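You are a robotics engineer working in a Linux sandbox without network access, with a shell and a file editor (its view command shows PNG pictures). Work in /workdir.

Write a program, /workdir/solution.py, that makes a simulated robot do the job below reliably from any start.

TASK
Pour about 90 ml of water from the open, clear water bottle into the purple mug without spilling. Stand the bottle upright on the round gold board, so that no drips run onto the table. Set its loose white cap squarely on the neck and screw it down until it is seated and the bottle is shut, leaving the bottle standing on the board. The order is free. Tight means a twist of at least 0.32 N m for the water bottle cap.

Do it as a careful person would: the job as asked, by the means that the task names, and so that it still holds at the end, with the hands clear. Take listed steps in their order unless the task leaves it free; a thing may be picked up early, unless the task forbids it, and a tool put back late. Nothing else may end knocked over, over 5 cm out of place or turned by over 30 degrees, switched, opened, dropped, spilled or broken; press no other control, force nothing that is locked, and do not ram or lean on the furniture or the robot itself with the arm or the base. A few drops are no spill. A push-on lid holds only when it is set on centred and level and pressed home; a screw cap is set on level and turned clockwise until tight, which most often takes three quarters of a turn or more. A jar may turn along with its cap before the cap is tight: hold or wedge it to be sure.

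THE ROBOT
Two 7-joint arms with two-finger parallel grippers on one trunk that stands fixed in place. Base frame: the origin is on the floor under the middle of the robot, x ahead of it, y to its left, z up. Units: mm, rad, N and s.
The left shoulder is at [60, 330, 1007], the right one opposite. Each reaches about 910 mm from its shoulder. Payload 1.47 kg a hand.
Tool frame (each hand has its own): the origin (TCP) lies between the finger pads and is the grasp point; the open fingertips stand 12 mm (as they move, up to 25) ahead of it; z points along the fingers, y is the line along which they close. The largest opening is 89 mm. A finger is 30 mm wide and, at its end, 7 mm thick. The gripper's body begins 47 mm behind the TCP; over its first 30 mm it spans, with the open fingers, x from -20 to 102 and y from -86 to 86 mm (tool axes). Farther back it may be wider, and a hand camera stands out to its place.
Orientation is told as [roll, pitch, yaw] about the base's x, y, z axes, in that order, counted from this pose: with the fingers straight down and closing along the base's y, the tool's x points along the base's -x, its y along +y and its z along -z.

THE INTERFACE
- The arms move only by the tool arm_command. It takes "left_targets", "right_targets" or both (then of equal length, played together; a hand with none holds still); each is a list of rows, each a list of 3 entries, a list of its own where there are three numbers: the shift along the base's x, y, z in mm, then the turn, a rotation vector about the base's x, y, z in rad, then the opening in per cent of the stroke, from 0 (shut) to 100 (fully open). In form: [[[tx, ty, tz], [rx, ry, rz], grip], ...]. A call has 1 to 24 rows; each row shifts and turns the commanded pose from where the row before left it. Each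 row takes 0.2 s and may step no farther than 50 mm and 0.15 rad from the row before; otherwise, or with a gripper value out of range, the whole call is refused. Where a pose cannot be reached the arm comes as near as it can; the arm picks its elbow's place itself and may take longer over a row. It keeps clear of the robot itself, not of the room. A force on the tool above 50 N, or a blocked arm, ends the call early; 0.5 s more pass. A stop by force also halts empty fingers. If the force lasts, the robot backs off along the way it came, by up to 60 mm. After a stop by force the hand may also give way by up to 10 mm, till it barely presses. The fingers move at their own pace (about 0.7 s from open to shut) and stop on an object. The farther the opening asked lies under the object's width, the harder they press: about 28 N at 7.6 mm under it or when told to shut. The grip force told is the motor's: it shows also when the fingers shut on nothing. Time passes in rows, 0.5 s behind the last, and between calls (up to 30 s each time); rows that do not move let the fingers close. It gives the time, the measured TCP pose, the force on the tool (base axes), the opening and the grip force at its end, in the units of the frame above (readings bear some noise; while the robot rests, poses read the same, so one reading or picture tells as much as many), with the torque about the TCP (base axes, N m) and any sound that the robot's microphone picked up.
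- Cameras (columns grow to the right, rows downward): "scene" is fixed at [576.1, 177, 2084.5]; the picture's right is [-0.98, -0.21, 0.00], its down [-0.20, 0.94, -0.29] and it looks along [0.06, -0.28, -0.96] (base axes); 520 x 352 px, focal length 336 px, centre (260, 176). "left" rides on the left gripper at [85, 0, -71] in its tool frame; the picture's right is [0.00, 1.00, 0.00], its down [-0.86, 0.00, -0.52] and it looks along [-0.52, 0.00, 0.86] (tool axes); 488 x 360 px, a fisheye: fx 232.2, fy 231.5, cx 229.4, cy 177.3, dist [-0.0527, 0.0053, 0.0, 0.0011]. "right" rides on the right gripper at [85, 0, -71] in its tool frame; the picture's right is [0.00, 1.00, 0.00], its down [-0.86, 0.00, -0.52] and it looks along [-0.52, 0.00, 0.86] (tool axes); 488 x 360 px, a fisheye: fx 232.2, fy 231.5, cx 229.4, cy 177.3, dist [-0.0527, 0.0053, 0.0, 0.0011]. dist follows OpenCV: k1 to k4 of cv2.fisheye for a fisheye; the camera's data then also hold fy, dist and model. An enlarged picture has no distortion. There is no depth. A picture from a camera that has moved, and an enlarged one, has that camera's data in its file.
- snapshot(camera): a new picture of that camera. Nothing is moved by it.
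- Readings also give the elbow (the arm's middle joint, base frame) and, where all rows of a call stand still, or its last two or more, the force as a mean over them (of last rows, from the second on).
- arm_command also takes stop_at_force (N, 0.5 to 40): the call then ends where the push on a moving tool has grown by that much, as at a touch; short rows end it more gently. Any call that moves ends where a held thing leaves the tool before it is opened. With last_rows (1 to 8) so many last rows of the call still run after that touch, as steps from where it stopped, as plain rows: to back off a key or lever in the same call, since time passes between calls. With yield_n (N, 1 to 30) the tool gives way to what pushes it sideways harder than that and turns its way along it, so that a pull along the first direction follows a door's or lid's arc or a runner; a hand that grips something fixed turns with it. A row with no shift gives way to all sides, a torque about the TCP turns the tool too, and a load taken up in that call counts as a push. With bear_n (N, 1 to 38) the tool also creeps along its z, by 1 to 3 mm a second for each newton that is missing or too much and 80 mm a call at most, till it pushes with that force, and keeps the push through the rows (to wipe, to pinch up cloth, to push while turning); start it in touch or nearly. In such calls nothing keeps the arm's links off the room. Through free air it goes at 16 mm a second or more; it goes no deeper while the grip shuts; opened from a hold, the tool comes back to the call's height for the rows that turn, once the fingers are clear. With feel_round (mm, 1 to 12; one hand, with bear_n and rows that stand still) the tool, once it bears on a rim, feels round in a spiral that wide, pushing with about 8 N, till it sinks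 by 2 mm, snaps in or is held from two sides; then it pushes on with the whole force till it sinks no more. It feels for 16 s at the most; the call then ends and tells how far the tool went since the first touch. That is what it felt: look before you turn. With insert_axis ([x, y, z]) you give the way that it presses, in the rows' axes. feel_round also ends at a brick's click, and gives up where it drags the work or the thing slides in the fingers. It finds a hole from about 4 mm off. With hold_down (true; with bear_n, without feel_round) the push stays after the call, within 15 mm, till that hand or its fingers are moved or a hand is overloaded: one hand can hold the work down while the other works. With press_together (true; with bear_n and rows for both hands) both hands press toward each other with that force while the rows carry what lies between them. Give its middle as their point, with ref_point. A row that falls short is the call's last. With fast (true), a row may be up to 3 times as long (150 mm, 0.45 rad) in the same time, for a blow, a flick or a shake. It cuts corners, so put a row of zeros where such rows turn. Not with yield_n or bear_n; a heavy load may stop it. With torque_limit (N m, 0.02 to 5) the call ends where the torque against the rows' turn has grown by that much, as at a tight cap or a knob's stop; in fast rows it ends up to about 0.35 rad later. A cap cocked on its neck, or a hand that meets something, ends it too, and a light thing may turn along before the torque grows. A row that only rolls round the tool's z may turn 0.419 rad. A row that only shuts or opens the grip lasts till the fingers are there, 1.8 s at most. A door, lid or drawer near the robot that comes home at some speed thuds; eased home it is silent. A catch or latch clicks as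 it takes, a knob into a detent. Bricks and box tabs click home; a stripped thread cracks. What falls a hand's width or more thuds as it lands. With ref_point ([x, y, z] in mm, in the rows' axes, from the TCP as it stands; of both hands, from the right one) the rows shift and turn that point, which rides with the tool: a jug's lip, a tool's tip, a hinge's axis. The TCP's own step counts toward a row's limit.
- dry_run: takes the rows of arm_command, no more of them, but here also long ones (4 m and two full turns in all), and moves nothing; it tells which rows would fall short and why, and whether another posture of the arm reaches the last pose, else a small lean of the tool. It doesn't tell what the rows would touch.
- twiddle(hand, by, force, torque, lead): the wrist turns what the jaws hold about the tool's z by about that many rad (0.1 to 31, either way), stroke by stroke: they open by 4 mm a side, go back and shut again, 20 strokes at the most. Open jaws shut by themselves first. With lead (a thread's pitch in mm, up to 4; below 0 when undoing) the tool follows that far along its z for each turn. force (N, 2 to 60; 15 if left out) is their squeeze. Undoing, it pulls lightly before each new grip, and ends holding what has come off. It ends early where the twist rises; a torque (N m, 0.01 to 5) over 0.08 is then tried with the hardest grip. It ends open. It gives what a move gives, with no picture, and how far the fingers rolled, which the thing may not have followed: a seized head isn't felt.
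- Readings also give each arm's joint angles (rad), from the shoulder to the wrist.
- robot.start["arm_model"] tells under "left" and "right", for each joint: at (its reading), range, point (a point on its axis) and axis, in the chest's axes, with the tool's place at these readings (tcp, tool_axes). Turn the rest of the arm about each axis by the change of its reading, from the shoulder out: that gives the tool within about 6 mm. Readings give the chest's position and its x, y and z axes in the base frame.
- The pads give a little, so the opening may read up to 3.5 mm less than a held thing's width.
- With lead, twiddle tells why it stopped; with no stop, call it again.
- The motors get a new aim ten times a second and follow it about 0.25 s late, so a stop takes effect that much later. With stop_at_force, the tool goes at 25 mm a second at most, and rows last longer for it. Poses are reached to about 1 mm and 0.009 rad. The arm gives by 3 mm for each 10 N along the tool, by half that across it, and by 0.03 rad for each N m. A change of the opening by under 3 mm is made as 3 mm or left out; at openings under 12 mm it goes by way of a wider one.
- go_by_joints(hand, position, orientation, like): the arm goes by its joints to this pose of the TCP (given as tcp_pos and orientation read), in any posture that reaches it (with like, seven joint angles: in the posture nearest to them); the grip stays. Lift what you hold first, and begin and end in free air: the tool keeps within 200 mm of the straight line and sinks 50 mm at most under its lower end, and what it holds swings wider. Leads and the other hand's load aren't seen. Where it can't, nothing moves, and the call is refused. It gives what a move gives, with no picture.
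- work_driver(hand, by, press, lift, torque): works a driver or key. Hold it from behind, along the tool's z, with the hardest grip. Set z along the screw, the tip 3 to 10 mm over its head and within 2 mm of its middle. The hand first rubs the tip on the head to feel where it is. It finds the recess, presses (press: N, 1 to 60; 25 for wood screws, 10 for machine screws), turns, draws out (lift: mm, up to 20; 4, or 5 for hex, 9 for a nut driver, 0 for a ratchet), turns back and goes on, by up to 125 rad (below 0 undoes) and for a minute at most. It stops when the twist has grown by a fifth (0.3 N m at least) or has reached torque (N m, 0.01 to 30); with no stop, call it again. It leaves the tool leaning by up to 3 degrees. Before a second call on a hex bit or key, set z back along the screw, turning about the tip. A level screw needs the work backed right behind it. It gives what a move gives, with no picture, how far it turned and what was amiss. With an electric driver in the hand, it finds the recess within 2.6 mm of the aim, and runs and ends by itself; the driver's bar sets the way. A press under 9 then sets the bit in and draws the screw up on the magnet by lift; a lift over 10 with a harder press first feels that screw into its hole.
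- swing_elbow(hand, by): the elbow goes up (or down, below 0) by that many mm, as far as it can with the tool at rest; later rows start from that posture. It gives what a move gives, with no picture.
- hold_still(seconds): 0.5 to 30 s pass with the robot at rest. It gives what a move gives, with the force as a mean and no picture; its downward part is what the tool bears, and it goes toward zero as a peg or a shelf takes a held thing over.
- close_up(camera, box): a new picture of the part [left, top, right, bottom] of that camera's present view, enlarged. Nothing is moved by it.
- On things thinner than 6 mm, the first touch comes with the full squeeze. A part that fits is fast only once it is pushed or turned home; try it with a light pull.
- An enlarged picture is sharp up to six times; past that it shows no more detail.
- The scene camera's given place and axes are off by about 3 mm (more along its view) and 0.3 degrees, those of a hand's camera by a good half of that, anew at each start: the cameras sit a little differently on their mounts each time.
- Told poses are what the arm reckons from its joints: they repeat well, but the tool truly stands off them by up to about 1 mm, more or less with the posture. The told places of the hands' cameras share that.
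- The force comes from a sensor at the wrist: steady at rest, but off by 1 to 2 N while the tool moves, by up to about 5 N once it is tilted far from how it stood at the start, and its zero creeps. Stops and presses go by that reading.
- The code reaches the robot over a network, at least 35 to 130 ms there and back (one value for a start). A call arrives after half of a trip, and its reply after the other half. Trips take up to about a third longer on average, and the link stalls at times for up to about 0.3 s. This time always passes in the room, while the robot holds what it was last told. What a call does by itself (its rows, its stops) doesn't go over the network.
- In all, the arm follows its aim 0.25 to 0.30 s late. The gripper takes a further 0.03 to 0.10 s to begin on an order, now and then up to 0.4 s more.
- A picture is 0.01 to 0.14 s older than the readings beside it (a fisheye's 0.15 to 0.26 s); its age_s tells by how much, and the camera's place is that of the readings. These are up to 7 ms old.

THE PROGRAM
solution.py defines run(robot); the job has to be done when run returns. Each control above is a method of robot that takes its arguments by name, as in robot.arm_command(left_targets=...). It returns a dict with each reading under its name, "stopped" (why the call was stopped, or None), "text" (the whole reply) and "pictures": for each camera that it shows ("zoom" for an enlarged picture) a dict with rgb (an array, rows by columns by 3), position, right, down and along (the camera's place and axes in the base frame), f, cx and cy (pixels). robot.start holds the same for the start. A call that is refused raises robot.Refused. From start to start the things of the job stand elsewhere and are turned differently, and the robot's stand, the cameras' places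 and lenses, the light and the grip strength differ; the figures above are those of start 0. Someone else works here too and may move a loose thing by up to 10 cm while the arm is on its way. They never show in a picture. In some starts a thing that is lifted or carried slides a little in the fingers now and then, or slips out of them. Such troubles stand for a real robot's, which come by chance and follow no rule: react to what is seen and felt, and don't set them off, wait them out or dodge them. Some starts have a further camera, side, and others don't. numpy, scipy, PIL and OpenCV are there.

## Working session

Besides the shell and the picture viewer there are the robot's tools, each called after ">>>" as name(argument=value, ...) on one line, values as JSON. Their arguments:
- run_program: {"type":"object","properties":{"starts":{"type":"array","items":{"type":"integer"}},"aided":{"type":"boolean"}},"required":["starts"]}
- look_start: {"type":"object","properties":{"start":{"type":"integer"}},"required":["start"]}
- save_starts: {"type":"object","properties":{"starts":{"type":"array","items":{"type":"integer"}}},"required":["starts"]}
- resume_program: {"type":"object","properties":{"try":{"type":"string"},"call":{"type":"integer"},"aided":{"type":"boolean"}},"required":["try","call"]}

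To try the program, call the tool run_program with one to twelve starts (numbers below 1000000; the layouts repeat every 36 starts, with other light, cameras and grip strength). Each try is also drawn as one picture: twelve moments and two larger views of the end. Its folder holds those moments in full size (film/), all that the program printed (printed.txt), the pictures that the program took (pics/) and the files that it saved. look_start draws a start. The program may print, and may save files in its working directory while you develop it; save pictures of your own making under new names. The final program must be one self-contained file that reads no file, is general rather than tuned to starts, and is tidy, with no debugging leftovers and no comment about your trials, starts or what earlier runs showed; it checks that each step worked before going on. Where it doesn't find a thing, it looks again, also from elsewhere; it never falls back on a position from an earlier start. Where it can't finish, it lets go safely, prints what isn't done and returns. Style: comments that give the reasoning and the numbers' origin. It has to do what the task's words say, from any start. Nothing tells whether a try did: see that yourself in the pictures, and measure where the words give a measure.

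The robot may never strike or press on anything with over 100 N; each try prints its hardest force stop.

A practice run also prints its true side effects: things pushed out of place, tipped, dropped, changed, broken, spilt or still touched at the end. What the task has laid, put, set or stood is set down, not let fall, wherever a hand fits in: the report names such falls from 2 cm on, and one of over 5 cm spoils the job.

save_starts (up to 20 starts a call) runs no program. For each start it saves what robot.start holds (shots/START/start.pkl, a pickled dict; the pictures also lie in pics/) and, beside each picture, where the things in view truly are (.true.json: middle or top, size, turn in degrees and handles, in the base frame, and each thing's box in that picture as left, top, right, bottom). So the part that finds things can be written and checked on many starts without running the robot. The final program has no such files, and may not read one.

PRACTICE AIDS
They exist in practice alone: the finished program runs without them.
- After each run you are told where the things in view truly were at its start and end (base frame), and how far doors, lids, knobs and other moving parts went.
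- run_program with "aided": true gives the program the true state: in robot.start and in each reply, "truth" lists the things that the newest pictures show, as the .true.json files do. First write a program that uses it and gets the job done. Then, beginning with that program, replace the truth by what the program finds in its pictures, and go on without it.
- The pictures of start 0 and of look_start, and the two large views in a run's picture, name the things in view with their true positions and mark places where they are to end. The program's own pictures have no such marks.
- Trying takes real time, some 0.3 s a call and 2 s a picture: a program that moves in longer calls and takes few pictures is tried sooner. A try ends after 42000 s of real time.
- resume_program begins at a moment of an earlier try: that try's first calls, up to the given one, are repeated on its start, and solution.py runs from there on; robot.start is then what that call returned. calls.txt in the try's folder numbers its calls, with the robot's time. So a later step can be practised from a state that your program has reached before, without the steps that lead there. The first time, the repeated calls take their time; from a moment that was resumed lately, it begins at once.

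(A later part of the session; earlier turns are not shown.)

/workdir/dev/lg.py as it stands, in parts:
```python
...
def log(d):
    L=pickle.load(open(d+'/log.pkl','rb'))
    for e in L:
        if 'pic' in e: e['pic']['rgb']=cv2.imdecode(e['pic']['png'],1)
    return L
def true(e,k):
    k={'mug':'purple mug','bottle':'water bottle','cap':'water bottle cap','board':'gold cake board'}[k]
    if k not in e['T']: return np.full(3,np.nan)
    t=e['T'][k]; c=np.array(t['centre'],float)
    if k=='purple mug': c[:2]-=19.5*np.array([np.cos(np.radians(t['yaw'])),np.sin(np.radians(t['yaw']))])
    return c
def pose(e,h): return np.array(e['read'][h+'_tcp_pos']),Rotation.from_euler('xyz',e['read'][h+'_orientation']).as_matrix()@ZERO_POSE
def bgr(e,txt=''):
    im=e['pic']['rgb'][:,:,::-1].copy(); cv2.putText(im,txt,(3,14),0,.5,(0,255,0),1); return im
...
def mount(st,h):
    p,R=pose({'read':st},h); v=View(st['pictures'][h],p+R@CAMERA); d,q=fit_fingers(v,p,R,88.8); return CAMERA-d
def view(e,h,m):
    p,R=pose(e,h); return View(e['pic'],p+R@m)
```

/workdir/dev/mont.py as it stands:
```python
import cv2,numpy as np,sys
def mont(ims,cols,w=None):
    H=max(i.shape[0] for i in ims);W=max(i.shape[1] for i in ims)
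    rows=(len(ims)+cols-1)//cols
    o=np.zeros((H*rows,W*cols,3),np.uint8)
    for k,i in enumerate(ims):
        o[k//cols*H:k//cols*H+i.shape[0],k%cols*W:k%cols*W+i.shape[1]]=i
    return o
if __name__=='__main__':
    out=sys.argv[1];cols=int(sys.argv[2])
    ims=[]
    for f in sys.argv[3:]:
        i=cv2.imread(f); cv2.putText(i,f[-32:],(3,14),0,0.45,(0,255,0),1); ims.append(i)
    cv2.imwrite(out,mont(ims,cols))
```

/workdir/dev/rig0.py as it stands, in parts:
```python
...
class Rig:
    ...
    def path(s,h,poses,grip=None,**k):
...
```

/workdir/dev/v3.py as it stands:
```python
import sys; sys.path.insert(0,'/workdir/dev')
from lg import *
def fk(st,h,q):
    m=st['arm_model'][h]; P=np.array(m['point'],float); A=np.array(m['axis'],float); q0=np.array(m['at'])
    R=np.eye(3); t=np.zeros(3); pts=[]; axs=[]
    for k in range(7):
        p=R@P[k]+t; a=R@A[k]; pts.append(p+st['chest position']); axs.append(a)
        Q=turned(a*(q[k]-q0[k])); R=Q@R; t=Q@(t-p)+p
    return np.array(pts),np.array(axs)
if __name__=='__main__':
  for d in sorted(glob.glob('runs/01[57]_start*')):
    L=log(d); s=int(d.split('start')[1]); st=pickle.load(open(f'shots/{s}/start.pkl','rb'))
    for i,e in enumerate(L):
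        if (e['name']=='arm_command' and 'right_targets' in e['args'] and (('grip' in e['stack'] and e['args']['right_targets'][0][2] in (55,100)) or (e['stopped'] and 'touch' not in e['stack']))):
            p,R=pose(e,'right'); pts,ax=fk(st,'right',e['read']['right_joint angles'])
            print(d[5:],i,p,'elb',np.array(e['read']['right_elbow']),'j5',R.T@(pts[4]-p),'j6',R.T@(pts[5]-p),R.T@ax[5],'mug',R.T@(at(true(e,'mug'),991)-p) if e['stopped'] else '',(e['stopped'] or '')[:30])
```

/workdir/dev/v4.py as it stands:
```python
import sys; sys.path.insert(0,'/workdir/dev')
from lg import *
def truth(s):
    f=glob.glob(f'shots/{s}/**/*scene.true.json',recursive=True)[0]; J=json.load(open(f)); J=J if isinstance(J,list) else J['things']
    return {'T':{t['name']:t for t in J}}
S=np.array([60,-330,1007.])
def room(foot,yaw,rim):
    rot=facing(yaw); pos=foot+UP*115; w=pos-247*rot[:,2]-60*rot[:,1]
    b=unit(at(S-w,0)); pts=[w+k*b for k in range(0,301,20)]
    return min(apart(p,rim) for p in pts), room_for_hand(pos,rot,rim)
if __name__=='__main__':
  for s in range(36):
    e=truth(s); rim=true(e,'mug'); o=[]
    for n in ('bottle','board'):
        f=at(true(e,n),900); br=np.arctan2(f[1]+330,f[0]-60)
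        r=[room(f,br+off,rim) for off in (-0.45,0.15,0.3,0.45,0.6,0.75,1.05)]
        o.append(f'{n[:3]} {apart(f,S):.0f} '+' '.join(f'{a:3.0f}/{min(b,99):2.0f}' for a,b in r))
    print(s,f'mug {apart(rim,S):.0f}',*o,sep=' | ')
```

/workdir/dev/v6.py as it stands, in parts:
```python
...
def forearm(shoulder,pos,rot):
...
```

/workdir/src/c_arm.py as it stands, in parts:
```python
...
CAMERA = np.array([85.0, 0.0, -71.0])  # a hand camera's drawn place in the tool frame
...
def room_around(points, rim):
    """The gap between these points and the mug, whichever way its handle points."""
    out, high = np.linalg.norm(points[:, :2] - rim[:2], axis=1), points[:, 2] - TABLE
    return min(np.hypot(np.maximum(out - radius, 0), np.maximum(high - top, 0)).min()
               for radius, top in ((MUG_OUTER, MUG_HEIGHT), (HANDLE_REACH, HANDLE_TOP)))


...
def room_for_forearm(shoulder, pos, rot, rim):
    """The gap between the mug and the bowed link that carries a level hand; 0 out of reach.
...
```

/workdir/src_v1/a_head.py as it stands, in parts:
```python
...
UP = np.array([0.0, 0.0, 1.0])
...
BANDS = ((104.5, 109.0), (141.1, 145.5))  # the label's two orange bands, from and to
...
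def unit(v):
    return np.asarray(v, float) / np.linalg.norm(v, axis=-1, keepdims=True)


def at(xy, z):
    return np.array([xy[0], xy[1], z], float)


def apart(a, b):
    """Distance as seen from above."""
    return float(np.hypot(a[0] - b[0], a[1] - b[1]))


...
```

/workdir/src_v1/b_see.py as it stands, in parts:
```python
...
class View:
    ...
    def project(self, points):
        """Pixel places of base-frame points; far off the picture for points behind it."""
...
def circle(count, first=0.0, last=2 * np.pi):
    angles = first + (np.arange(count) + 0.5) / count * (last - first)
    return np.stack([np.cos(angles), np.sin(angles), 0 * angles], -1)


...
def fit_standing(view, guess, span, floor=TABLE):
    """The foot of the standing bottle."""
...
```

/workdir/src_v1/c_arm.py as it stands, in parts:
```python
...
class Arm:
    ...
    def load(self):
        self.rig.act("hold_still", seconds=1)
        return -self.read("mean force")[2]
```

```bash
cd /workdir && cat > dev/v9.py <<'E'
import sys; sys.path.insert(0,'/workdir/dev')
from lg import *
from v3 import fk
for d in sys.argv[1:]:
    L=log(d)
    for n in ('mug','board','bottle','cap'):
        prev=None
        for i,e in enumerate(L):
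            c=true(e,n)
            if np.isnan(c[0]): continue
            if prev is not None and apart(c,prev)>(2 if n in('mug','board') else 8) and abs(c[2]-prev[2])<2 and c[2]<1012: print(d,n,i,e['t'],prev,c,e['stack'][1:6])
            prev=c
E
python3 dev/v9.py runs/019_start*; python3 dev/lg.py runs/019_start8 50 140 | cut -c1-150 | grep -v dry_run
```

```text
runs/019_start8 mug 86 120.3 [ 533.6 -396.3  946. ] [ 540.6 -396.3  946. ] ['command', 'move', 'lower_bottle', 'lower_onto_board', 'renew_hold']
runs/019_start8 mug 87 122.3 [ 540.6 -396.3  946. ] [ 549.5 -399.   946. ] ['command', 'touch', 'lower_bottle', 'lower_onto_board', 'renew_hold']
runs/019_start8 mug 90 125.0 [ 549.5 -399.   946. ] [ 554.5 -399.3  946. ] ['command', 'move', 'close_on_bottle', 'renew_hold', 'g']
50 75.6 close_up right look_closely<measure_water<g<pour<do [ 471.5 -349.5 1100.2] [ 0.   0.9 -1.9] 58.0 B [-16.   -0.    1.5] 
51 78.8 arm_comm right lift_bottle<carry_to<take_cap<do [ 471.5 -350.2 1141. ] [-0.7  1.  -1.3] 58.0 B  
52 80.4 arm_comm right carry_to<take_cap<do [ 539.1 -480.1 1141.6] [-0.5  1.2 -1.5] 58.0 B  
53 80.4 snapshot scene spot_round<spot_mug<glance_at_mug<take_cap<do [ 539.1 -480.1 1141.6] [-0.5  1.2 -1.5] 58.0 B [-20.6  -0.1   1.5] 
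54 80.4 close_up scene look_closely<spot_round<spot_mug<glance_at_mug<tak [ 539.1 -480.1 1141.6] [-0.5  1.2 -1.5] 58.0 B [-20.6  -0.1   1.5] 
57 86.2 arm_comm left grasp_cap<take_cap<do [ 551.6  -80.3 1039.5] [0.5 0.1 0.5] 52.8 B  
58 86.2 snapshot left look_closely<cap_is_there<grasp_cap<take_cap<do [ 551.6  -80.3 1039.5] [0.5 0.1 0.5] 52.8 B [259.3 312.6 -28.5] 
59 86.2 close_up left look_closely<cap_is_there<grasp_cap<take_cap<do [ 551.6  -80.3 1039.5] [0.5 0.1 0.5] 52.8 B [259.3 312.6 -28.5] 
60 87.9 arm_comm left grasp_cap<take_cap<do [ 583.  -112.   958.1] [0.5 0.1 0.5] 52.8 B  
61 87.9 snapshot left look_closely<cap_is_there<grasp_cap<take_cap<do [ 583.  -112.   958.1] [0.5 0.1 0.5] 52.8 B [ 232.2  308.7 -117.7] 
62 87.9 close_up left look_closely<cap_is_there<grasp_cap<take_cap<do [ 583.  -112.   958.1] [0.5 0.1 0.5] 52.8 B [ 232.2  308.7 -117.7] 
63 90.7 arm_comm left grasp_cap<take_cap<do [ 587.9 -117.1  929.6] [0.5 0.  0.9] 52.8 B  
64 92.0 arm_comm left grip<grasp_cap<take_cap<do [ 587.9 -117.1  929.6] [0.5 0.1 0.9] 32.0 B  
65 93.6 arm_comm left grasp_cap<take_cap<do [ 548.9  -84.1 1038.9] [0.6 0.  0.7] 32.0 B  
66 96.8 arm_comm left set_cap_on<do [ 429.   290.6 1226.5] [ 0.5 -0.3  0.4] 32.0 B  
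67 96.8 snapshot right see_bottle_in_hand<g<check_hold<hold_is_poor<prese [ 539.3 -479.4 1140.4] [-0.5  1.  -1.5] 58.0 B [-19.4  -0.4   1.4] 
68 98.9 arm_comm right lift_bottle<carry_to<present_bottle<set_cap_on [ 539.5 -479.7 1141.7] [-0.4  1.1 -1.6] 58.0 B  
69 103.8 arm_comm right carry_to<present_bottle<set_cap_on<do [ 505.1  109.  1141.4] [-0.5  0.3 -1.9] 58.0 B  
70 105.6 arm_comm right present_bottle<set_cap_on<do [ 505.4  111.1 1075.2] [-0.3  0.3 -1.7] 58.0 B  
71 105.6 snapshot right see_bottle_in_hand<g<check_hold<hold_is_poor<prese [ 505.4  111.1 1075.2] [-0.3  0.3 -1.7] 58.0 B [-23.2  -0.3   0.9] 
72 106.7 arm_comm left present_bottle<set_cap_on<do [ 430.4  290.2 1226.6] [ 0.5 -0.2  0.5] 32.0 B  
73 107.9 arm_comm right lift_bottle<lower_onto_board<renew_hold<g [ 505.2  110.9 1141.5] [-0.6  0.4 -1.4] 58.0 B  
74 107.9 snapshot scene spot_round<spot_mug<glance_at_mug<lower_onto_board [ 505.2  110.9 1141.5] [-0.6  0.4 -1.4] 58.0 B [-23.5   0.2   0.2] 
75 107.9 close_up scene look_closely<spot_round<spot_mug<glance_at_mug<low [ 505.2  110.9 1141.5] [-0.6  0.4 -1.4] 58.0 B [-24.5   0.2   0.3] 
77 109.4 arm_comm right lift_bottle<carry_to<lower_onto_board<renew_hold [ 505.1  111.  1140.5] [-0.1  0.3 -1.6] 58.0 B  
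78 112.8 arm_comm right carry_to<lower_onto_board<renew_hold<g [ 871.1 -210.9 1140.5] [-0.6  0.8 -1.4] 58.0 B  
79 112.8 snapshot right <genexpr><spot_board<search<g<lower_onto_board<ren [ 871.1 -210.9 1140.5] [-0.6  0.8 -1.4] 58.0 B [-28.5   0.3  -0.1] 
80 112.8 snapshot scene <genexpr><spot_board<search<g<lower_onto_board<ren [ 871.1 -210.9 1140.5] [-0.6  0.8 -1.4] 58.0 B [-28.5   0.3  -0.1] 
81 114.2 arm_comm right lift_bottle<carry_to<lower_onto_board<renew_hold [ 870.9 -210.7 1141. ] [-0.5  0.5 -1.4] 58.0 B  
82 115.1 arm_comm right carry_to<lower_onto_board<renew_hold<g [ 870.9 -210.8 1141.3] [-0.6  0.8 -1.6] 58.0 B  
83 115.1 snapshot right see_bottle_in_hand<g<check_hold<lower_bottle<lower [ 870.9 -210.8 1141.3] [-0.6  0.8 -1.6] 58.0 B [-28.3   0.6  -0.3] 
84 119.0 arm_comm right lower_bottle<lower_onto_board<renew_hold<g [ 949.  -199.4 1070.7] [-0.5  0.5 -1.6] 58.0 B  
85 119.0 snapshot right see_bottle_in_hand<g<check_hold<lower_bottle<lower [ 949.  -199.4 1070.7] [-0.5  0.5 -1.6] 58.0 B [-28.8   0.1  -0.5] 
86 120.3 arm_comm right lower_bottle<lower_onto_board<renew_hold<g [ 950.6 -197.4 1054.3] [-0.1  0.6 -1.4] 58.0 B  
87 122.3 arm_comm right touch<lower_bottle<lower_onto_board<renew_hold<g [ 950.5 -199.1 1037.5] [-0.2  1.   0.3] 58.0 B  stopped in row 7 (right hand)
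88 123.6 arm_comm right grip<lower_bottle<lower_onto_board<renew_hold<g [ 950.4 -198.9 1037.6] [0.  0.7 0.2] 88.8 B  
89 123.6 snapshot right bottle_is_there<renew_hold<g<present_bottle<set_ca [ 950.4 -198.9 1037.6] [0.  0.7 0.2] 88.8 B [-28.6   0.5   0.8] 
90 125.0 arm_comm right close_on_bottle<renew_hold<g<present_bottle [ 945.6 -201.5 1013. ] [0.  0.9 0.3] 88.8 B  
91 126.4 hold_sti right force<close_on_bottle<renew_hold<g<present_bottle< [ 945.7 -201.9 1012.9] [-0.3  1.   0.2] 88.8 B  
92 127.5 arm_comm right grip<close_on_bottle<renew_hold<g<present_bottle [ 945.6 -202.  1013.1] [-1.   0.5  0.8] 58.0 B  
93 127.5 snapshot right see_bottle_in_hand<g<close_on_bottle<renew_hold<g< [ 945.6 -202.  1013.1] [-1.   0.5  0.8] 58.0 B [-4.1  0.   5.3] 
94 128.9 arm_comm right shift<close_on_bottle<renew_hold<g [ 945.7 -201.4 1037.3] [-0.1  1.1 -1.7] 58.0 B  
95 130.7 arm_comm right lift_bottle<carry_to<present_bottle<set_cap_on [ 871.1 -212.1 1141.4] [-0.6  0.5 -1.6] 58.0 B  
96 134.2 arm_comm right carry_to<present_bottle<set_cap_on<do [ 503.   105.1 1141.1] [-0.2  0.3 -1.7] 58.0 B  
97 135.4 arm_comm right present_bottle<set_cap_on<do [ 503.   105.4 1059.7] [-0.4 -0.1 -1.6] 58.0 B  
98 135.4 snapshot right see_bottle_in_hand<g<check_hold<hold_is_poor<prese [ 503.   105.4 1059.7] [-0.4 -0.1 -1.6] 58.0 B [-4.7  0.4  5. ] 
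99 136.5 arm_comm right present_bottle<set_cap_on<do [ 503.6  104.6 1060.9] [ 0.   0.7 -1.4] 58.0 B  
100 140.5 arm_comm left lower_cap<g<feel_cap_on<g [ 511.4  106.9 1198.9] [0.6 0.  0.3] 32.0 B  
101 142.2 arm_comm left touch<lower_cap<g<feel_cap_on<g [ 511.6  106.8 1189.6] [ 0.6 -0.3  2. ] 32.0 B  stopped in row 5 (left hand): the force on the
102 143.0 arm_comm left shift<feel_cap_on<g<set_cap_on [ 511.4  107.2 1193.9] [ 0.5 -0.2  0.5] 32.0 B  
103 144.1 arm_comm left lower_cap<g<feel_cap_on<g [ 503.5  110.2 1193. ] [ 0.5 -0.1  0.6] 32.0 B  
104 145.5 arm_comm left touch<lower_cap<g<feel_cap_on<g [ 505.4  110.3 1187.4] [ 0.5 -0.1  1.6] 32.0 B  stopped in row 4 (left hand): the force on the
105 157.3 arm_comm left feel_cap_on<g<set_cap_on<do [ 507.2  113.3 1176.1] [ 0.2 -0.2  2.4] 32.0 B  stopped in row 2 (left hand): it sank and bears ag
106 157.3 snapshot right see_bottle_in_hand<g<check_hold<feel_cap_on<g<set_ [ 503.9  105.2 1054.4] [ 0.   0.7 -3.6] 58.0 B [-5.3  0.4  5.3] 
107 158.5 arm_comm left grip<set_cap_on<do [ 507.1  113.  1175.4] [0.6 0.  0.6] 44.0 B  
108 158.5 snapshot right see_bottle_in_hand<g<check_hold<screw_cap_down<do [ 503.9  105.1 1054. ] [-0.3  0.7 -1.7] 58.0 B [-4.9  0.3  5.4] 
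109 159.9 arm_comm left take_hold_of_cap<turn_cap<g<screw_cap_down [ 508.1  112.1 1173.4] [ 0.2  0.2 -0.2] 44.0 B  
110 161.0 arm_comm left grip<take_hold_of_cap<turn_cap<g<screw_cap_down [ 508.1  112.2 1173.4] [-0.1  0.2  0.1] 32.0 B  
111 187.7 twiddle left turn_cap<g<screw_cap_down<do [ 507.5  113.3 1171.6] [-0.1 -0.2 -0.1] 48.8 B  the twist at the wrist rose to the torque asked fo
112 188.5 arm_comm left grip<turn_cap<g<screw_cap_down<do [ 507.5  113.3 1171.5] [-0.1  0.  -0.2] 44.8 B  
113 188.5 snapshot right see_bottle_in_hand<g<check_hold<screw_cap_down<do [ 504.1  104.9 1053.9] [-0.4  0.5 -1.2] 58.0 B [-4.8  0.1  5.5] 
114 192.2 arm_comm left screw_cap_down<do [ 339.3  469.2 1289.3] [ 0.4 -0.5  0.6] 44.8 B  
115 193.6 arm_comm right lift_bottle<lower_onto_board<stand_on_board<do [ 503.5  105.4 1140.4] [-0.4  0.6 -1.4] 58.0 B  
116 193.6 snapshot scene spot_round<spot_mug<glance_at_mug<lower_onto_board [ 503.5  105.4 1140.4] [-0.4  0.6 -1.4] 58.0 B [-4.4  0.8  5.2] 
117 193.6 close_up scene look_closely<spot_round<spot_mug<glance_at_mug<low [ 503.5  105.4 1140.4] [-0.4  0.6 -1.4] 58.0 B [-4.4  0.8  5.2] 
119 195.1 arm_comm right lift_bottle<carry_to<lower_onto_board<stand_on_boa [ 503.9  105.2 1140.9] [-0.6  0.4 -1.2] 58.0 B  
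120 198.6 arm_comm right carry_to<lower_onto_board<stand_on_board<do [ 872.5 -215.2 1142.1] [-0.5  0.8 -1.6] 58.0 B  
121 198.6 snapshot right <genexpr><spot_board<search<g<lower_onto_board<sta [ 872.5 -215.2 1142.1] [-0.5  0.8 -1.6] 58.0 B [-4.1 -0.1  5.5] 
122 198.6 snapshot scene <genexpr><spot_board<search<g<lower_onto_board<sta [ 872.5 -215.2 1142.1] [-0.5  0.8 -1.6] 58.0 B [-5.1 -0.1  5.5] 
123 202.3 arm_comm right search<g<lower_onto_board<stand_on_board [ 480.1 -428.  1258.3] [-0.4  0.8 -2. ] 58.0 B  
124 202.3 snapshot right <genexpr><spot_board<search<g<lower_onto_board<sta [ 480.1 -428.  1258.3] [-0.4  0.8 -2. ] 58.0 B [-8.5 -0.3  4. ] 
125 202.3 snapshot scene <genexpr><spot_board<search<g<lower_onto_board<sta [ 480.1 -428.  1258.3] [-0.4  0.8 -2. ] 58.0 B [-9.2  0.2  5.1] 
126 204.1 arm_comm right lift_bottle<carry_to<lower_onto_board<stand_on_boa [ 480.2 -428.  1259.2] [-0.2  0.7 -1.4] 58.0 B  
127 207.7 arm_comm right carry_to<lower_onto_board<stand_on_board<do [ 870.5 -213.7 1141.4] [-0.8  0.7 -1.5] 58.0 B  
128 207.7 snapshot right see_bottle_in_hand<g<check_hold<lower_bottle<lower [ 870.5 -213.7 1141.4] [-0.8  0.7 -1.5] 58.0 B [-8.4  0.3  5.3] 
129 209.8 arm_comm right lower_bottle<lower_onto_board<stand_on_board<do [ 945.7 -202.7 1052.4] [-0.6  0.8 -1.4] 58.0 B  
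130 209.8 snapshot right see_bottle_in_hand<g<check_hold<lower_bottle<lower [ 945.7 -202.7 1052.4] [-0.6  0.8 -1.4] 58.0 B [-9.3  0.2  5.3] 
131 211.0 arm_comm right lower_bottle<lower_onto_board<stand_on_board<do [ 943.8 -202.4 1033.9] [-0.1  1.  -1.7] 58.0 B  
132 213.1 arm_comm right touch<lower_bottle<lower_onto_board<stand_on_board [ 944.4 -202.4 1017.2] [-0.2  1.   0. ] 58.0 B  stopped in row 7 (right ha
133 214.3 arm_comm right grip<lower_bottle<lower_onto_board<stand_on_board< [ 944.5 -202.7 1017.3] [-0.8  0.8  0.5] 88.8 B  
134 216.1 arm_comm right leave_bottle<stand_on_board<do [ 886.  -242.4 1078.2] [-0.6  0.7  0.5] 88.8 B  
135 216.1 snapshot right bottle_is_there<leave_bottle<stand_on_board<do [ 886.  -242.4 1078.2] [-0.6  0.7  0.5] 88.8 B [-69.2   0.6  76. ] 
136 218.1 arm_comm right leave_bottle<stand_on_board<do [ 790.3 -306.8 1173.2] [-0.4  1.   0.8] 88.8 B  
137 218.1 snapshot right <genexpr><spot_board<search<g<stand_on_board<do [ 790.3 -306.8 1173.2] [-0.4  1.   0.8] 88.8 B [-164.    -0.8  191.5] 
138 218.1 snapshot scene <genexpr><spot_board<search<g<stand_on_board<do [ 790.3 -306.8 1173.2] [-0.4  1.   0.8] 88.8 B [-164.    -0.8  191.5] 
```

```bash
cd /workdir && cat > dev/v10.py <<'E'
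import sys; sys.path.insert(0,'/workdir/dev')
from lg import *
from v3 import fk
from v6 import forearm,S
for d in sys.argv[1:]:
    L=log(d); s=int(d.split('start')[1]); st=pickle.load(open(f'shots/{s%36}/start.pkl','rb'))
    for i,e in enumerate(L):
        if e['name']=='arm_command' and 'right_targets' in e['args'] and ('lower_onto_board' in e['stack'] and ('lower_bottle' in e['stack'] or 'carry_to' in e['stack'] and 'lift_bottle' not in e['stack']) or 'close_on_bottle' in e['stack']) and 'grip' not in e['stack']:
            p,R=pose(e,'right'); pts,ax=fk(st,'right',e['read']['right_joint angles']); w,b,bow=forearm(S,p,R); f=ax[4]*np.sign(ax[4]@(pts[3]-pts[5]))
            print(d[5:],i,p,'off %.2f'%(np.arctan2(*R[1::-1,2])-np.arctan2(p[1]+330,p[0]-60)),'C',(R.T@(pts[5]-p))[:2],'model',(R.T@(w-p))[:2],'far %.0f'%np.linalg.norm(pts[5]-S),'room %.0f'%room_for_forearm(S,p,R,true(e,'mug')),np.array(e['read']['right_joint angles']))
E
python3 dev/v10.py runs/019_start8 runs/018_start8
```

```text
019_start8 14 [ 662.3  181.1 1010.4] off 0.46 C [ 66.8 -37.5] model [ 61.5 -44.6] far 561 room 259 [ 0.2  0.8  0.5  1.5  2.1  0.6 -2.6]
019_start8 18 [ 661.5  181.4 1034.2] off 0.46 C [ 64.4 -40.9] model [ 60.1 -46.6] far 563 room 268 [ 0.2  0.7  0.5  1.4  2.1  0.6 -2.6]
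019_start8 78 [ 871.1 -210.9 1140.5] off 0.45 C [ 34.2 -67.2] model [ 39.1 -65.2] far 599 room 134 [-0.   0.7  0.1  1.2  1.9  0.5 -2. ]
019_start8 82 [ 870.9 -210.8 1141.3] off 0.44 C [ 35.2 -66.9] model [ 40.5 -64.3] far 599 room 135 [-0.   0.7  0.1  1.2  1.9  0.5 -2.1]
019_start8 84 [ 949.  -199.4 1070.7] off 0.45 C [ -9.  -76.2] model [ 12.1 -75. ] far 648 room 51 [-0.   1.4  0.9  0.4  0.6  0.4 -1.5]
019_start8 86 [ 950.6 -197.4 1054.3] off 0.45 C [ -5.6 -76.1] model [ 16.4 -74.2] far 649 room 42 [-0.1  1.4  1.   0.4  0.5  0.3 -1.5]
019_start8 87 [ 950.5 -199.1 1037.5] off 0.45 C [ -1.8 -75.5] model [ 19.4 -73.5] far 648 room 32 [-0.1  1.4  1.1  0.5  0.4  0.3 -1.6]
019_start8 90 [ 945.6 -201.5 1013. ] off 0.45 C [ 19.2 -73.5] model [ 34.1 -67.9] far 642 room 30 [-0.2  1.5  1.3  0.7  0.5  0.2 -1.8]
019_start8 94 [ 945.7 -201.4 1037.3] off 0.45 C [ 13.9 -74.5] model [ 29.4 -70.1] far 643 room 41 [-0.2  1.4  1.3  0.7  0.5  0.2 -1.8]
019_start8 120 [ 872.5 -215.2 1142.1] off 0.46 C [ 16.4 -74.1] model [ 43.7 -62.2] far 588 room 126 [-0.6  1.1  1.4  1.3  0.7 -0.  -1.8]
019_start8 127 [ 870.5 -213.7 1141.4] off 0.46 C [ 10.  -74.6] model [ 44.1 -61.9] far 584 room 126 [-0.6  1.2  1.5  1.3  0.6 -0.1 -1.7]
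019_start8 129 [ 945.7 -202.7 1052.4] off 0.45 C [  7.  -76.1] model [ 23.6 -72.2] far 643 room 49 [-0.2  1.4  1.2  0.7  0.5  0.2 -1.7]
019_start8 131 [ 943.8 -202.4 1033.9] off 0.46 C [ 11.6 -74.7] model [ 29.2 -70.2] far 641 room 42 [-0.2  1.4  1.3  0.7  0.5  0.2 -1.7]
019_start8 132 [ 944.4 -202.4 1017.2] off 0.46 C [ 15.4 -74.8] model [ 31.8 -69. ] far 642 room 34 [-0.2  1.4  1.3  0.7  0.5  0.2 -1.8]
018_start8 14 [ 662.7  182.5 1009.5] off 0.43 C [ 66.4 -30. ] model [ 62.7 -43. ] far 563 room 264 [ 0.2  0.8  0.5  1.4  2.1  0.6 -2.6]
018_start8 18 [ 662.5  181.5 1033.8] off 0.46 C [ 64.9 -40.7] model [ 60.  -46.6] far 563 room 267 [ 0.2  0.7  0.5  1.4  2.1  0.6 -2.6]
018_start8 121 [ 871.9 -210.5 1141.2] off 0.45 C [ 35.3 -67.1] model [ 40.6 -64.2] far 599 room 134 [ 0.   0.7  0.1  1.2  1.9  0.5 -2.1]
018_start8 125 [ 870.9 -211.4 1140.7] off 0.45 C [ 35.9 -67.2] model [ 40.9 -64. ] far 598 room 133 [ 0.   0.7  0.1  1.2  1.9  0.5 -2.1]
018_start8 127 [ 948.5 -198.6 1049.2] off 0.45 C [ 16.6 -74.1] model [ 22.8 -72.5] far 649 room 44 [ 0.1  1.3 -0.   0.4  1.8  0.5 -1.8]
018_start8 129 [ 948.8 -200.1 1033.1] off 0.45 C [ 18.7 -74.2] model [ 21.9 -72.8] far 648 room 38 [ 0.1  1.3  0.   0.5  1.8  0.5 -1.8]
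018_start8 130 [ 948.  -200.4 1018.9] off 0.45 C [ 24.7 -72.5] model [ 25.3 -71.6] far 648 room 35 [ 0.1  1.3  0.   0.5  1.8  0.5 -1.9]
```

View /workdir/runs/019_start8/film.png

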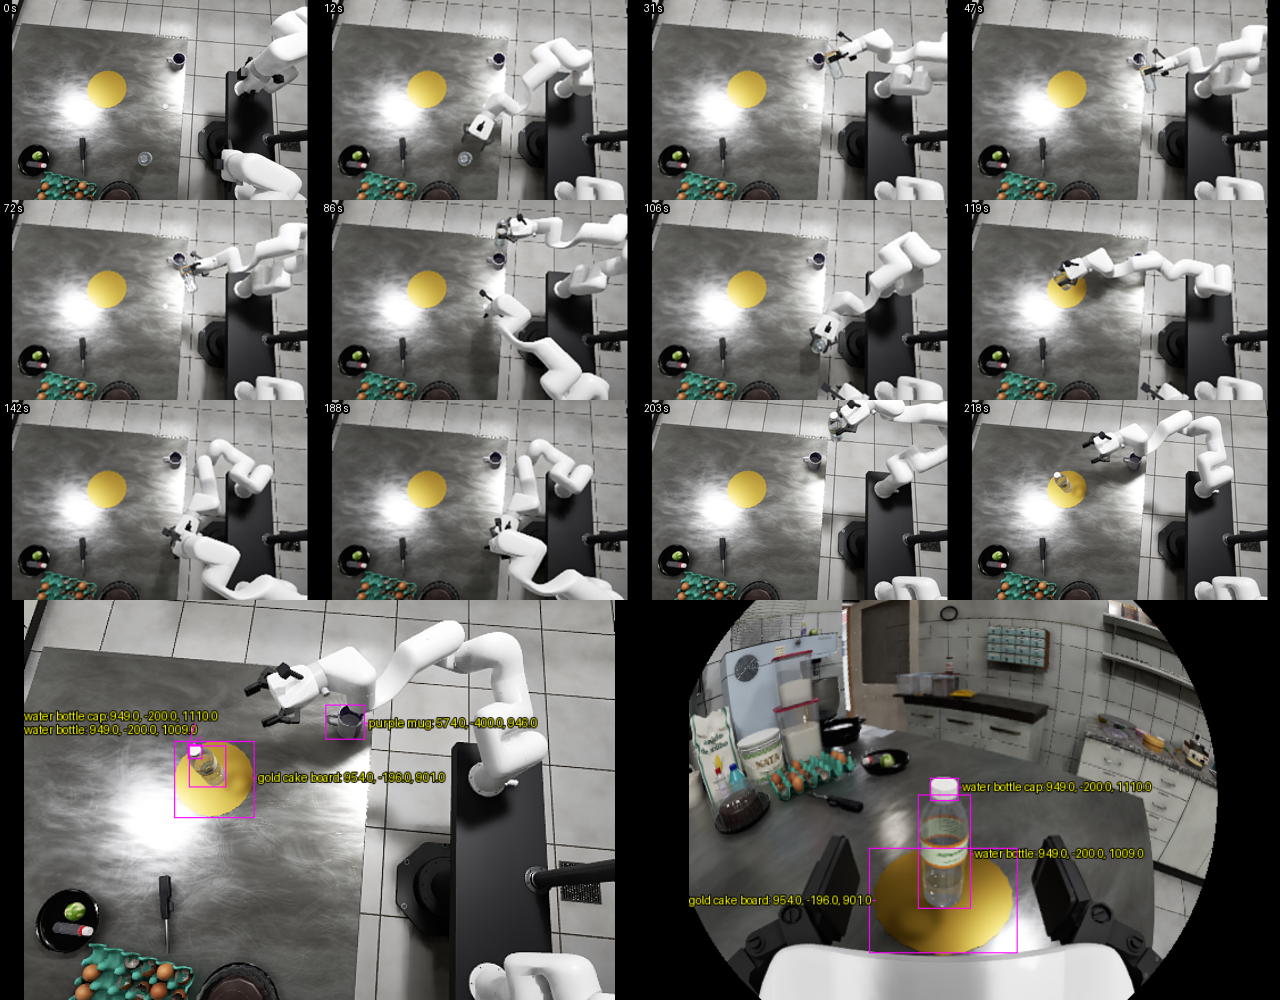

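```bash
cd /workdir && cat > dev/v11.py <<'E'
import sys; sys.path.insert(0,'/workdir/dev')
from lg import *
from v3 import fk
ST=pickle.load(open('shots/0/start.pkl','rb'))
def real(e,st=ST):
    p,R=pose(e,'right'); pts,ax=fk(st,'right',e['read']['right_joint angles'])
    C=pts[5]; f=ax[4]*np.sign(ax[4]@(pts[3]-C)); out=unit(C-(p-247*R[:,2])); bow=np.cross(out,R[:,2])
    return np.array([C+k*f+o*bow for k,o in ((0,0),(0,52),(50,52),(100,40),(150,10),(200,0),(250,0),(300,0))]),pts
if __name__=='__main__':
  for d in sys.argv[1:]:
    L=log(d); best=(999,); j3=[]; low=(9999,)
    for i,e in enumerate(L):
        if e['name']=='arm_command' and 'right_targets' in e['args']:
            P,pts=real(e); m=true(e,'mug')
            if np.isnan(m[0]): continue
            r=room_around(P,m)-46; s=[x for x in e['stack'] if x not in ('act','command','move','g')][:2]
            best=min(best,(round(r),i,s,round(np.linalg.norm(pts[5]-[60,-330,1007]))))
            low=min(low,(round(P[:,2].min()-46-900),i,s[0]))
            j3.append(e['read']['right_joint angles'][2])
    print(d[5:],best,low,'j3 %.1f..%.1f'%(min(j3),max(j3)))
E
python3 dev/v11.py runs/01[89]_start*
```

```text
018_start15 (6, 82, ['present_bottle', 'set_cap_on'], 374) (25, 117, 'grip') j3 -1.7..0.6
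018_start25 (81, 59, ['grasp_bottle', 'take_bottle'], 433) (111, 75, 'tip') j3 -0.6..0.6
018_start3 (145, 127, ['grip', 'close_on_bottle'], 590) (79, 15, 'grasp_bottle') j3 -0.0..0.7
018_start31 (80, 12, ['grasp_bottle', 'take_bottle'], 443) (111, 37, 'tip') j3 -0.6..0.8
018_start7 (116, 105, ['touch', 'lower_bottle'], 605) (114, 12, 'grasp_bottle') j3 0.0..0.7
018_start8 (33, 130, ['touch', 'lower_bottle'], 648) (59, 130, 'touch') j3 -0.2..0.6
019_start14 (146, 110, ['leave_bottle', 'stand_on_board'], 477) (91, 12, 'grasp_bottle') j3 -0.1..0.6
019_start20 (95, 103, ['touch', 'lower_bottle'], 556) (103, 14, 'close_on_bottle') j3 -0.0..0.7
019_start25 (82, 61, ['close_on_bottle', 'grasp_bottle'], 431) (112, 75, 'tip') j3 -0.5..0.7
019_start28 (97, 102, ['touch', 'lower_bottle'], 645) (105, 102, 'touch') j3 -0.5..0.7
019_start3 (158, 93, ['touch', 'lower_bottle'], 593) (76, 16, 'grip') j3 -0.0..0.7
019_start30 (84, 102, ['touch', 'lower_bottle'], 575) (108, 15, 'close_on_bottle') j3 -0.1..0.7
019_start33 (108, 111, ['touch', 'lower_bottle'], 585) (113, 14, 'close_on_bottle') j3 -0.0..0.7
019_start8 (-18, 92, ['grip', 'close_on_bottle'], 643) (36, 92, 'grip') j3 -0.2..2.4
```

```bash
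cd /workdir && cat > dev/v12.py <<'E'
import sys; sys.path.insert(0,'/workdir/dev')
from v11 import *
S=np.array([60,-330,1007.])
for d in sys.argv[1:]:
    L=log(d); print(d); last=None
    for i,e in enumerate(L):
        if e['name'] in('arm_command','swing_elbow','go_by_joints') and ('right_targets' in e['args'] or e['args'].get('hand')=='right'):
            P,pts=real(e); a=unit(pts[5]-S); u=unit(UP-a*a[2]); v=np.cross(u,a); E=np.array(e['read']['right_elbow'])-S; sw=np.degrees(np.arctan2(E@v,E@u))
            if last is None or abs(sw-last)>12 or e['name']=='swing_elbow': print(i,e['t'],[x for x in e['stack'] if x not in ('act','command','move','g')][:2],pose(e,'right')[0],'swivel %.0f'%sw,'far %.0f'%np.linalg.norm(pts[5]-S),np.array(e['read']['right_joint angles'])); last=sw
E
python3 dev/v12.py runs/018_start15 runs/019_start{8,28,25}
```

```text
runs/018_start15
1 5.7 ['change_posture', 'survey'] [ 479.8 -430.2 1260.1] swivel -5 far 412 [-0.6 -0.5 -0.1  2.2  1.2  1.3 -1.6]
10 12.2 ['grasp_bottle', 'take_bottle'] [ 670.5  149.8 1075.4] swivel -19 far 557 [ 0.1  0.6  0.6  1.5  2.   0.6 -2.5]
14 16.9 ['grasp_bottle', 'take_bottle'] [ 623.6   44.5 1172.7] swivel -6 far 491 [-0.1  0.2  0.6  1.8  1.9  0.8 -2.2]
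21 20.2 ['grasp_bottle', 'take_bottle'] [ 670.5  151.5 1075.3] swivel -20 far 557 [ 0.1  0.6  0.6  1.5  2.   0.6 -2.5]
25 24.8 ['grasp_bottle', 'take_bottle'] [ 623.6   46.3 1172.9] swivel -6 far 491 [-0.1  0.2  0.6  1.8  1.9  0.8 -2.2]
32 29.0 ['grasp_bottle', 'take_bottle'] [ 669.5  148.8 1075.9] swivel -20 far 556 [ 0.1  0.6  0.6  1.5  2.   0.6 -2.5]
45 44.3 ['carry_to', 'go_to_mug'] [ 393.7 -185.  1140.4] swivel 7 far 200 [-0.1 -1.1  0.1  2.9  1.8  1.  -1.9]
49 49.4 ['tip', 'pour'] [ 379.2 -123.1 1023.7] swivel -16 far 169 [ 0.6 -0.8 -0.3  3.   2.3  0.7 -1.6]
65 78.2 ['lift_bottle', 'carry_to'] [ 392.8 -177.5 1141.1] swivel -63 far 172 [ 1.2 -1.4 -0.6  3.   0.8 -0.2 -1.4]
66 80.9 ['carry_to', 'take_cap'] [ 536.8 -481.  1140.9] swivel -78 far 292 [ 1.1 -1.3 -1.1  2.6  0.6 -0.4 -1.7]
runs/019_start8
1 5.8 ['change_posture', 'park'] [ 479.7 -430.3 1260. ] swivel -5 far 411 [-0.6 -0.5 -0.1  2.2  1.2  1.3 -1.6]
12 14.7 ['grasp_bottle', 'take_bottle'] [ 663.5  183.4 1009.7] swivel -21 far 564 [ 0.2  0.8  0.5  1.4  2.1  0.6 -2.6]
23 28.1 ['carry_to', 'go_to_mug'] [ 465.6 -352.5 1141.1] swivel -3 far 240 [-0.3 -0.8 -0.   2.8  1.9  0.8 -2.1]
84 119.0 ['lower_bottle', 'lower_onto_board'] [ 949.  -199.4 1070.7] swivel 130 far 649 [-0.   1.4  0.9  0.4  0.6  0.4 -1.5]
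87 122.3 ['touch', 'lower_bottle'] [ 950.5 -199.1 1037.5] swivel -64 far 648 [-0.1  1.4  1.1  0.5  0.4  0.3 -1.6]
90 125.0 ['close_on_bottle', 'renew_hold'] [ 945.6 -201.5 1013. ] swivel -76 far 643 [-0.2  1.5  1.3  0.7  0.5  0.2 -1.8]
97 135.4 ['present_bottle', 'set_cap_on'] [ 503.   105.4 1059.7] swivel -96 far 380 [-0.6  1.6  1.8  2.3  0.5 -0.5 -2. ]
120 198.6 ['carry_to', 'lower_onto_board'] [ 872.5 -215.2 1142.1] swivel -69 far 588 [-0.6  1.1  1.4  1.3  0.7 -0.  -1.8]
123 202.3 ['search', 'lower_onto_board'] [ 480.1 -428.  1258.3] swivel -51 far 388 [-2.7  0.9  2.4  2.3  0.5  0.7 -1.2]
126 204.1 ['lift_bottle', 'carry_to'] [ 480.2 -428.  1259.2] swivel -66 far 345 [-2.5  1.1  2.3  2.4  0.7  0.4 -1.4]
runs/019_start28
1 5.6 ['change_posture', 'park'] [ 479.9 -430.  1259.6] swivel -5 far 410 [-0.6 -0.5 -0.1  2.2  1.2  1.3 -1.6]
8 11.1 ['grasp_bottle', 'take_bottle'] [ 483.2   50.7 1174.8] swivel 7 far 398 [-0.1 -0.2  0.5  2.2  2.   1.  -2.1]
10 13.3 ['grasp_bottle', 'take_bottle'] [ 508.9  163.8 1074.3] swivel -10 far 457 [ 0.   0.3  0.7  2.   2.2  0.8 -2.6]
23 31.7 ['carry_to', 'go_to_mug'] [ 519.1 -306.7 1141.1] swivel 3 far 284 [-0.3 -0.6  0.1  2.6  2.   0.9 -2.2]
99 170.2 ['lower_bottle', 'lower_onto_board'] [ 929.9 -152.3 1049.4] swivel 18 far 648 [ 0.3  1.2 -0.3  0.5  2.8  0.1 -2.5]
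106 179.4 ['leave_bottle', 'stand_on_board'] [ 749.4 -199.1 1174.8] swivel 6 far 513 [ 0.6  0.2 -0.5  1.7  2.9  0.4 -2.8]
runs/019_start25
1 5.8 ['change_posture', 'park'] [ 479.3 -430.7 1260. ] swivel -5 far 410 [-0.6 -0.5 -0.1  2.2  1.2  1.3 -1.6]
55 49.4 ['grasp_bottle', 'take_bottle'] [ 512.9 -153.2 1173.7] swivel 16 far 313 [-0.3 -0.6  0.4  2.5  2.1  0.9 -2.1]
57 51.6 ['grasp_bottle', 'take_bottle'] [ 594.7  -73.8 1075. ] swivel 2 far 375 [-0.3 -0.1  0.6  2.3  2.5  0.8 -2.6]
59 53.9 ['grasp_bottle', 'take_bottle'] [ 644.4  -23.9 1010.1] swivel -11 far 430 [-0.2  0.3  0.6  2.1  2.6  0.8 -2.9]
69 64.4 ['carry_to', 'go_to_mug'] [ 491.4 -270.2 1141. ] swivel 9 far 261 [-0.4 -0.7  0.2  2.7  2.   1.  -2.1]
116 137.0 ['present_bottle', 'set_cap_on'] [ 503.8  106.5 1060.1] swivel -4 far 408 [-0.   0.1  0.7  2.2  2.3  0.8 -2.6]
145 199.8 ['lower_bottle', 'lower_onto_board'] [ 815.   -61.5 1056.8] swivel 17 far 571 [ 0.7  0.7 -0.5  1.4  2.9  0.4 -2.7]
152 207.8 ['leave_bottle', 'stand_on_board'] [ 639.1 -133.7 1174. ] swivel -4 far 437 [ 0.8 -0.1 -0.4  2.1  3.   0.4 -3.1]
```

```bash
cd /workdir && cat > dev/v13.py <<'E'
import sys; sys.path.insert(0,'/workdir/dev')
from lg import *
ims=[]
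for d in sys.argv[1:]:
    L=log(d); s=int(d.split('start')[1]); st=pickle.load(open(f'shots/{s}/start.pkl','rb')); M={h:mount(st,h) for h in('left','right')}; o=[]
    for i,e in enumerate(L):
        if e['name']=='snapshot' and 'bottle_is_there' in e['stack']:
            h=e['args']['camera']; v=view(e,h,M[h]); t=true(e,'bottle'); p,R=pose(e,h)
            f,q=fit_standing(v,t+[3,-2,0],20,903 if t[2]>1007.5 else 900); er=R.T@(f-t)
            o.append(f'{i}:{apart(p,t):.0f} q{q:.2f} e{er[2]:.0f},{er[1]:.0f}')
            if q<0.4 or s==15 and i<13:
                im=bgr(e,f'{s} {i} q{q:.2f}')
                for band in BANDS:
                    for hh in band:
                        for u in v.project(f+hh*UP+32.5*circle(24)): cv2.circle(im,tuple(int(a) for a in u),0,(255,0,0),-1)
                ims.append(im)
    print(d[5:],*o,sep=' | ')
cv2.imwrite('dev/m1.png',mont(ims[:9],3))
E
python3 dev/v13.py runs/018_start{15,7,31} runs/019_start*
```

```text
018_start15 | 9:187 q0.48 e1,0 | 11:74 q0.53 e1,0 | 13:2 q0.23 e1,1 | 20:189 q0.47 e2,-0 | 22:72 q0.53 e3,-1 | 24:2 q0.25 e1,1 | 31:188 q0.47 e1,-0 | 33:75 q0.57 e1,0 | 35:3 q0.54 e-0,0 | 119:74 q0.63 e-0,-0
018_start7 | 9:189 q0.46 e1,1 | 11:74 q0.58 e1,-1 | 13:3 q0.46 e0,1 | 108:76 q0.53 e1,-1
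018_start31 | 9:189 q0.40 e-0,-0 | 11:75 q0.57 e-0,1 | 13:4 q0.58 e-0,0 | 108:77 q0.53 e1,0
019_start14 | 9:194 q0.42 e4,-2 | 11:72 q0.51 e2,0 | 13:2 q0.53 e1,-1 | 111:75 q0.55 e1,-2
019_start20 | 9:193 q0.51 e-2,0 | 11:77 q0.62 e-2,0 | 13:6 q0.63 e-1,0 | 106:75 q0.61 e-1,1
019_start25 | 26:191 q0.51 e-2,4 | 28:76 q0.61 e-1,3 | 30:6 q0.61 e-1,3 | 46:76 q0.57 e-1,4 | 56:190 q0.41 e0,-1 | 58:76 q0.57 e-0,-1 | 60:5 q0.59 e-1,0 | 151:77 q0.57 e-0,-1
019_start28 | 9:190 q0.38 e0,1 | 11:74 q0.54 e-0,0 | 13:3 q0.57 e-1,-0 | 105:76 q0.56 e-2,1
019_start3 | 9:188 q0.38 e0,-1 | 11:75 q0.58 e-2,-1 | 13:7 q0.53 e-0,1 | 96:77 q0.56 e-1,1
019_start30 | 10:190 q0.42 e2,-2 | 12:73 q0.58 e-1,-1 | 14:5 q0.58 e0,-1 | 105:75 q0.59 e-2,-0
019_start33 | 9:186 q0.46 e-1,1 | 11:76 q0.59 e0,1 | 13:4 q0.61 e-0,0 | 114:76 q0.56 e0,1
019_start8 | 9:177 q0.40 e3,-1 | 11:73 q0.54 e2,-1 | 13:2 q0.60 e-0,-1 | 89:1 q0.30 e6,-2 | 135:76 q0.56 e1,-0
```

View /workdir/dev/m1.png

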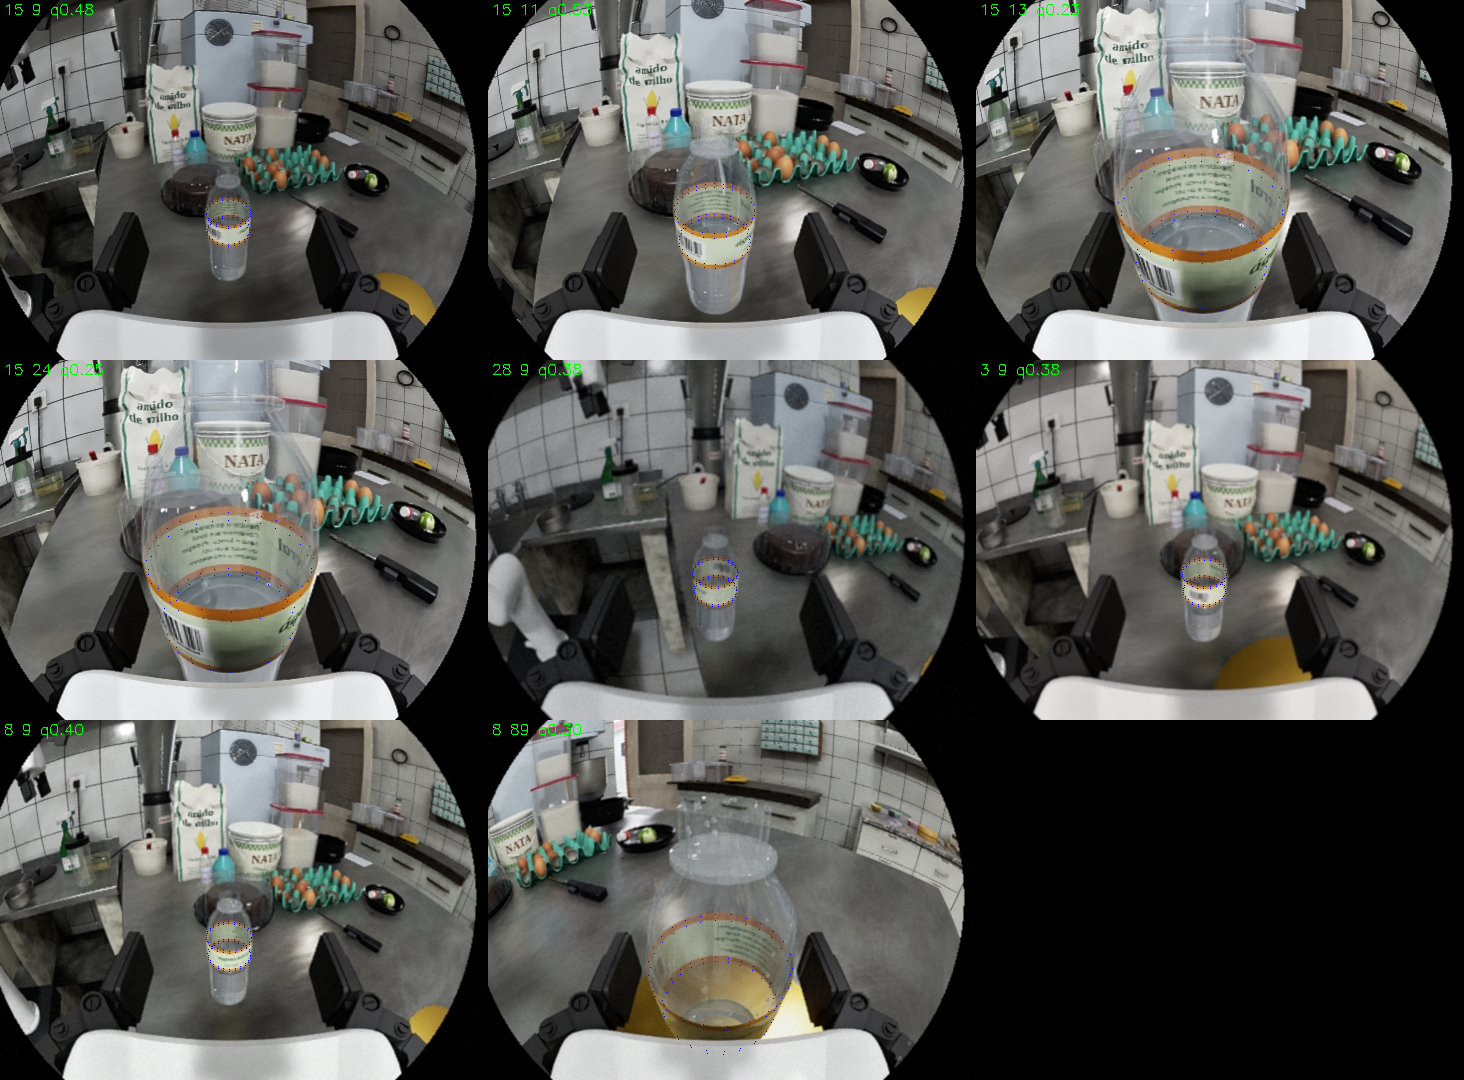

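```bash
cd /workdir && cat > dev/v14.py <<'E'
import sys; sys.path.insert(0,'/workdir/dev')
from lg import *
for d,I in (('runs/018_start15',(13,24,35)),('runs/018_start7',(13,)),('runs/019_start14',(13,)),('runs/019_start20',(13,))):
    L=log(d); s=int(d.split('start')[1]); st=pickle.load(open(f'shots/{s}/start.pkl','rb')); m=mount(st,'right')
    for i in I:
        e=L[i]; v=view(e,'right',m); t=true(e,'bottle'); p,R=pose(e,'right')
        r=max((fit_standing(v,t,6,900+dz)[::-1] for dz in np.arange(-5,5.1,.5)),key=lambda a:a[0])
        print(d,i,'age',e['pic'].get('age_s'),'q %.2f'%r[0],r[1]-at(t,900),'told cam - mine',R.T@(np.array(e['pic']['position'])-p)-CAMERA, 'next pose',pose(L[i+1],'right')[0]-p)
E
python3 dev/v14.py
```

```text
runs/018_start15 13 age 0.207 q 0.61 [ 0.5 -1.5  4.5] told cam - mine [ 0.  -1.3  0.7] next pose [ -75.6 -171.5  161.7]
runs/018_start15 24 age 0.218 q 0.61 [ 0.3 -1.9  4.5] told cam - mine [ 0.6 -1.1  1. ] next pose [ -74.1 -170.1  162.9]
runs/018_start15 35 age 0.205 q 0.61 [-0.2 -1.1  1.5] told cam - mine [ 0.6 -1.1  1. ] next pose [-0.8 -1.1 -0.4]
runs/018_start7 13 age 0.221 q 0.62 [ 0.3 -1.7  2.5] told cam - mine [0.2 0.8 0.8] next pose [ 0.2  0.2 -0.6]
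runs/019_start14 13 age 0.195 q 0.61 [-0.8 -0.1  1.5] told cam - mine [ 0.3 -1.4 -0.1] next pose [-1.1 -0.6 -0.9]
runs/019_start20 13 age 0.18 q 0.64 [-0.1 -1.5  0.5] told cam - mine [ 0.7 -0.9 -0.9] next pose [0.4 1.2 0.4]
```

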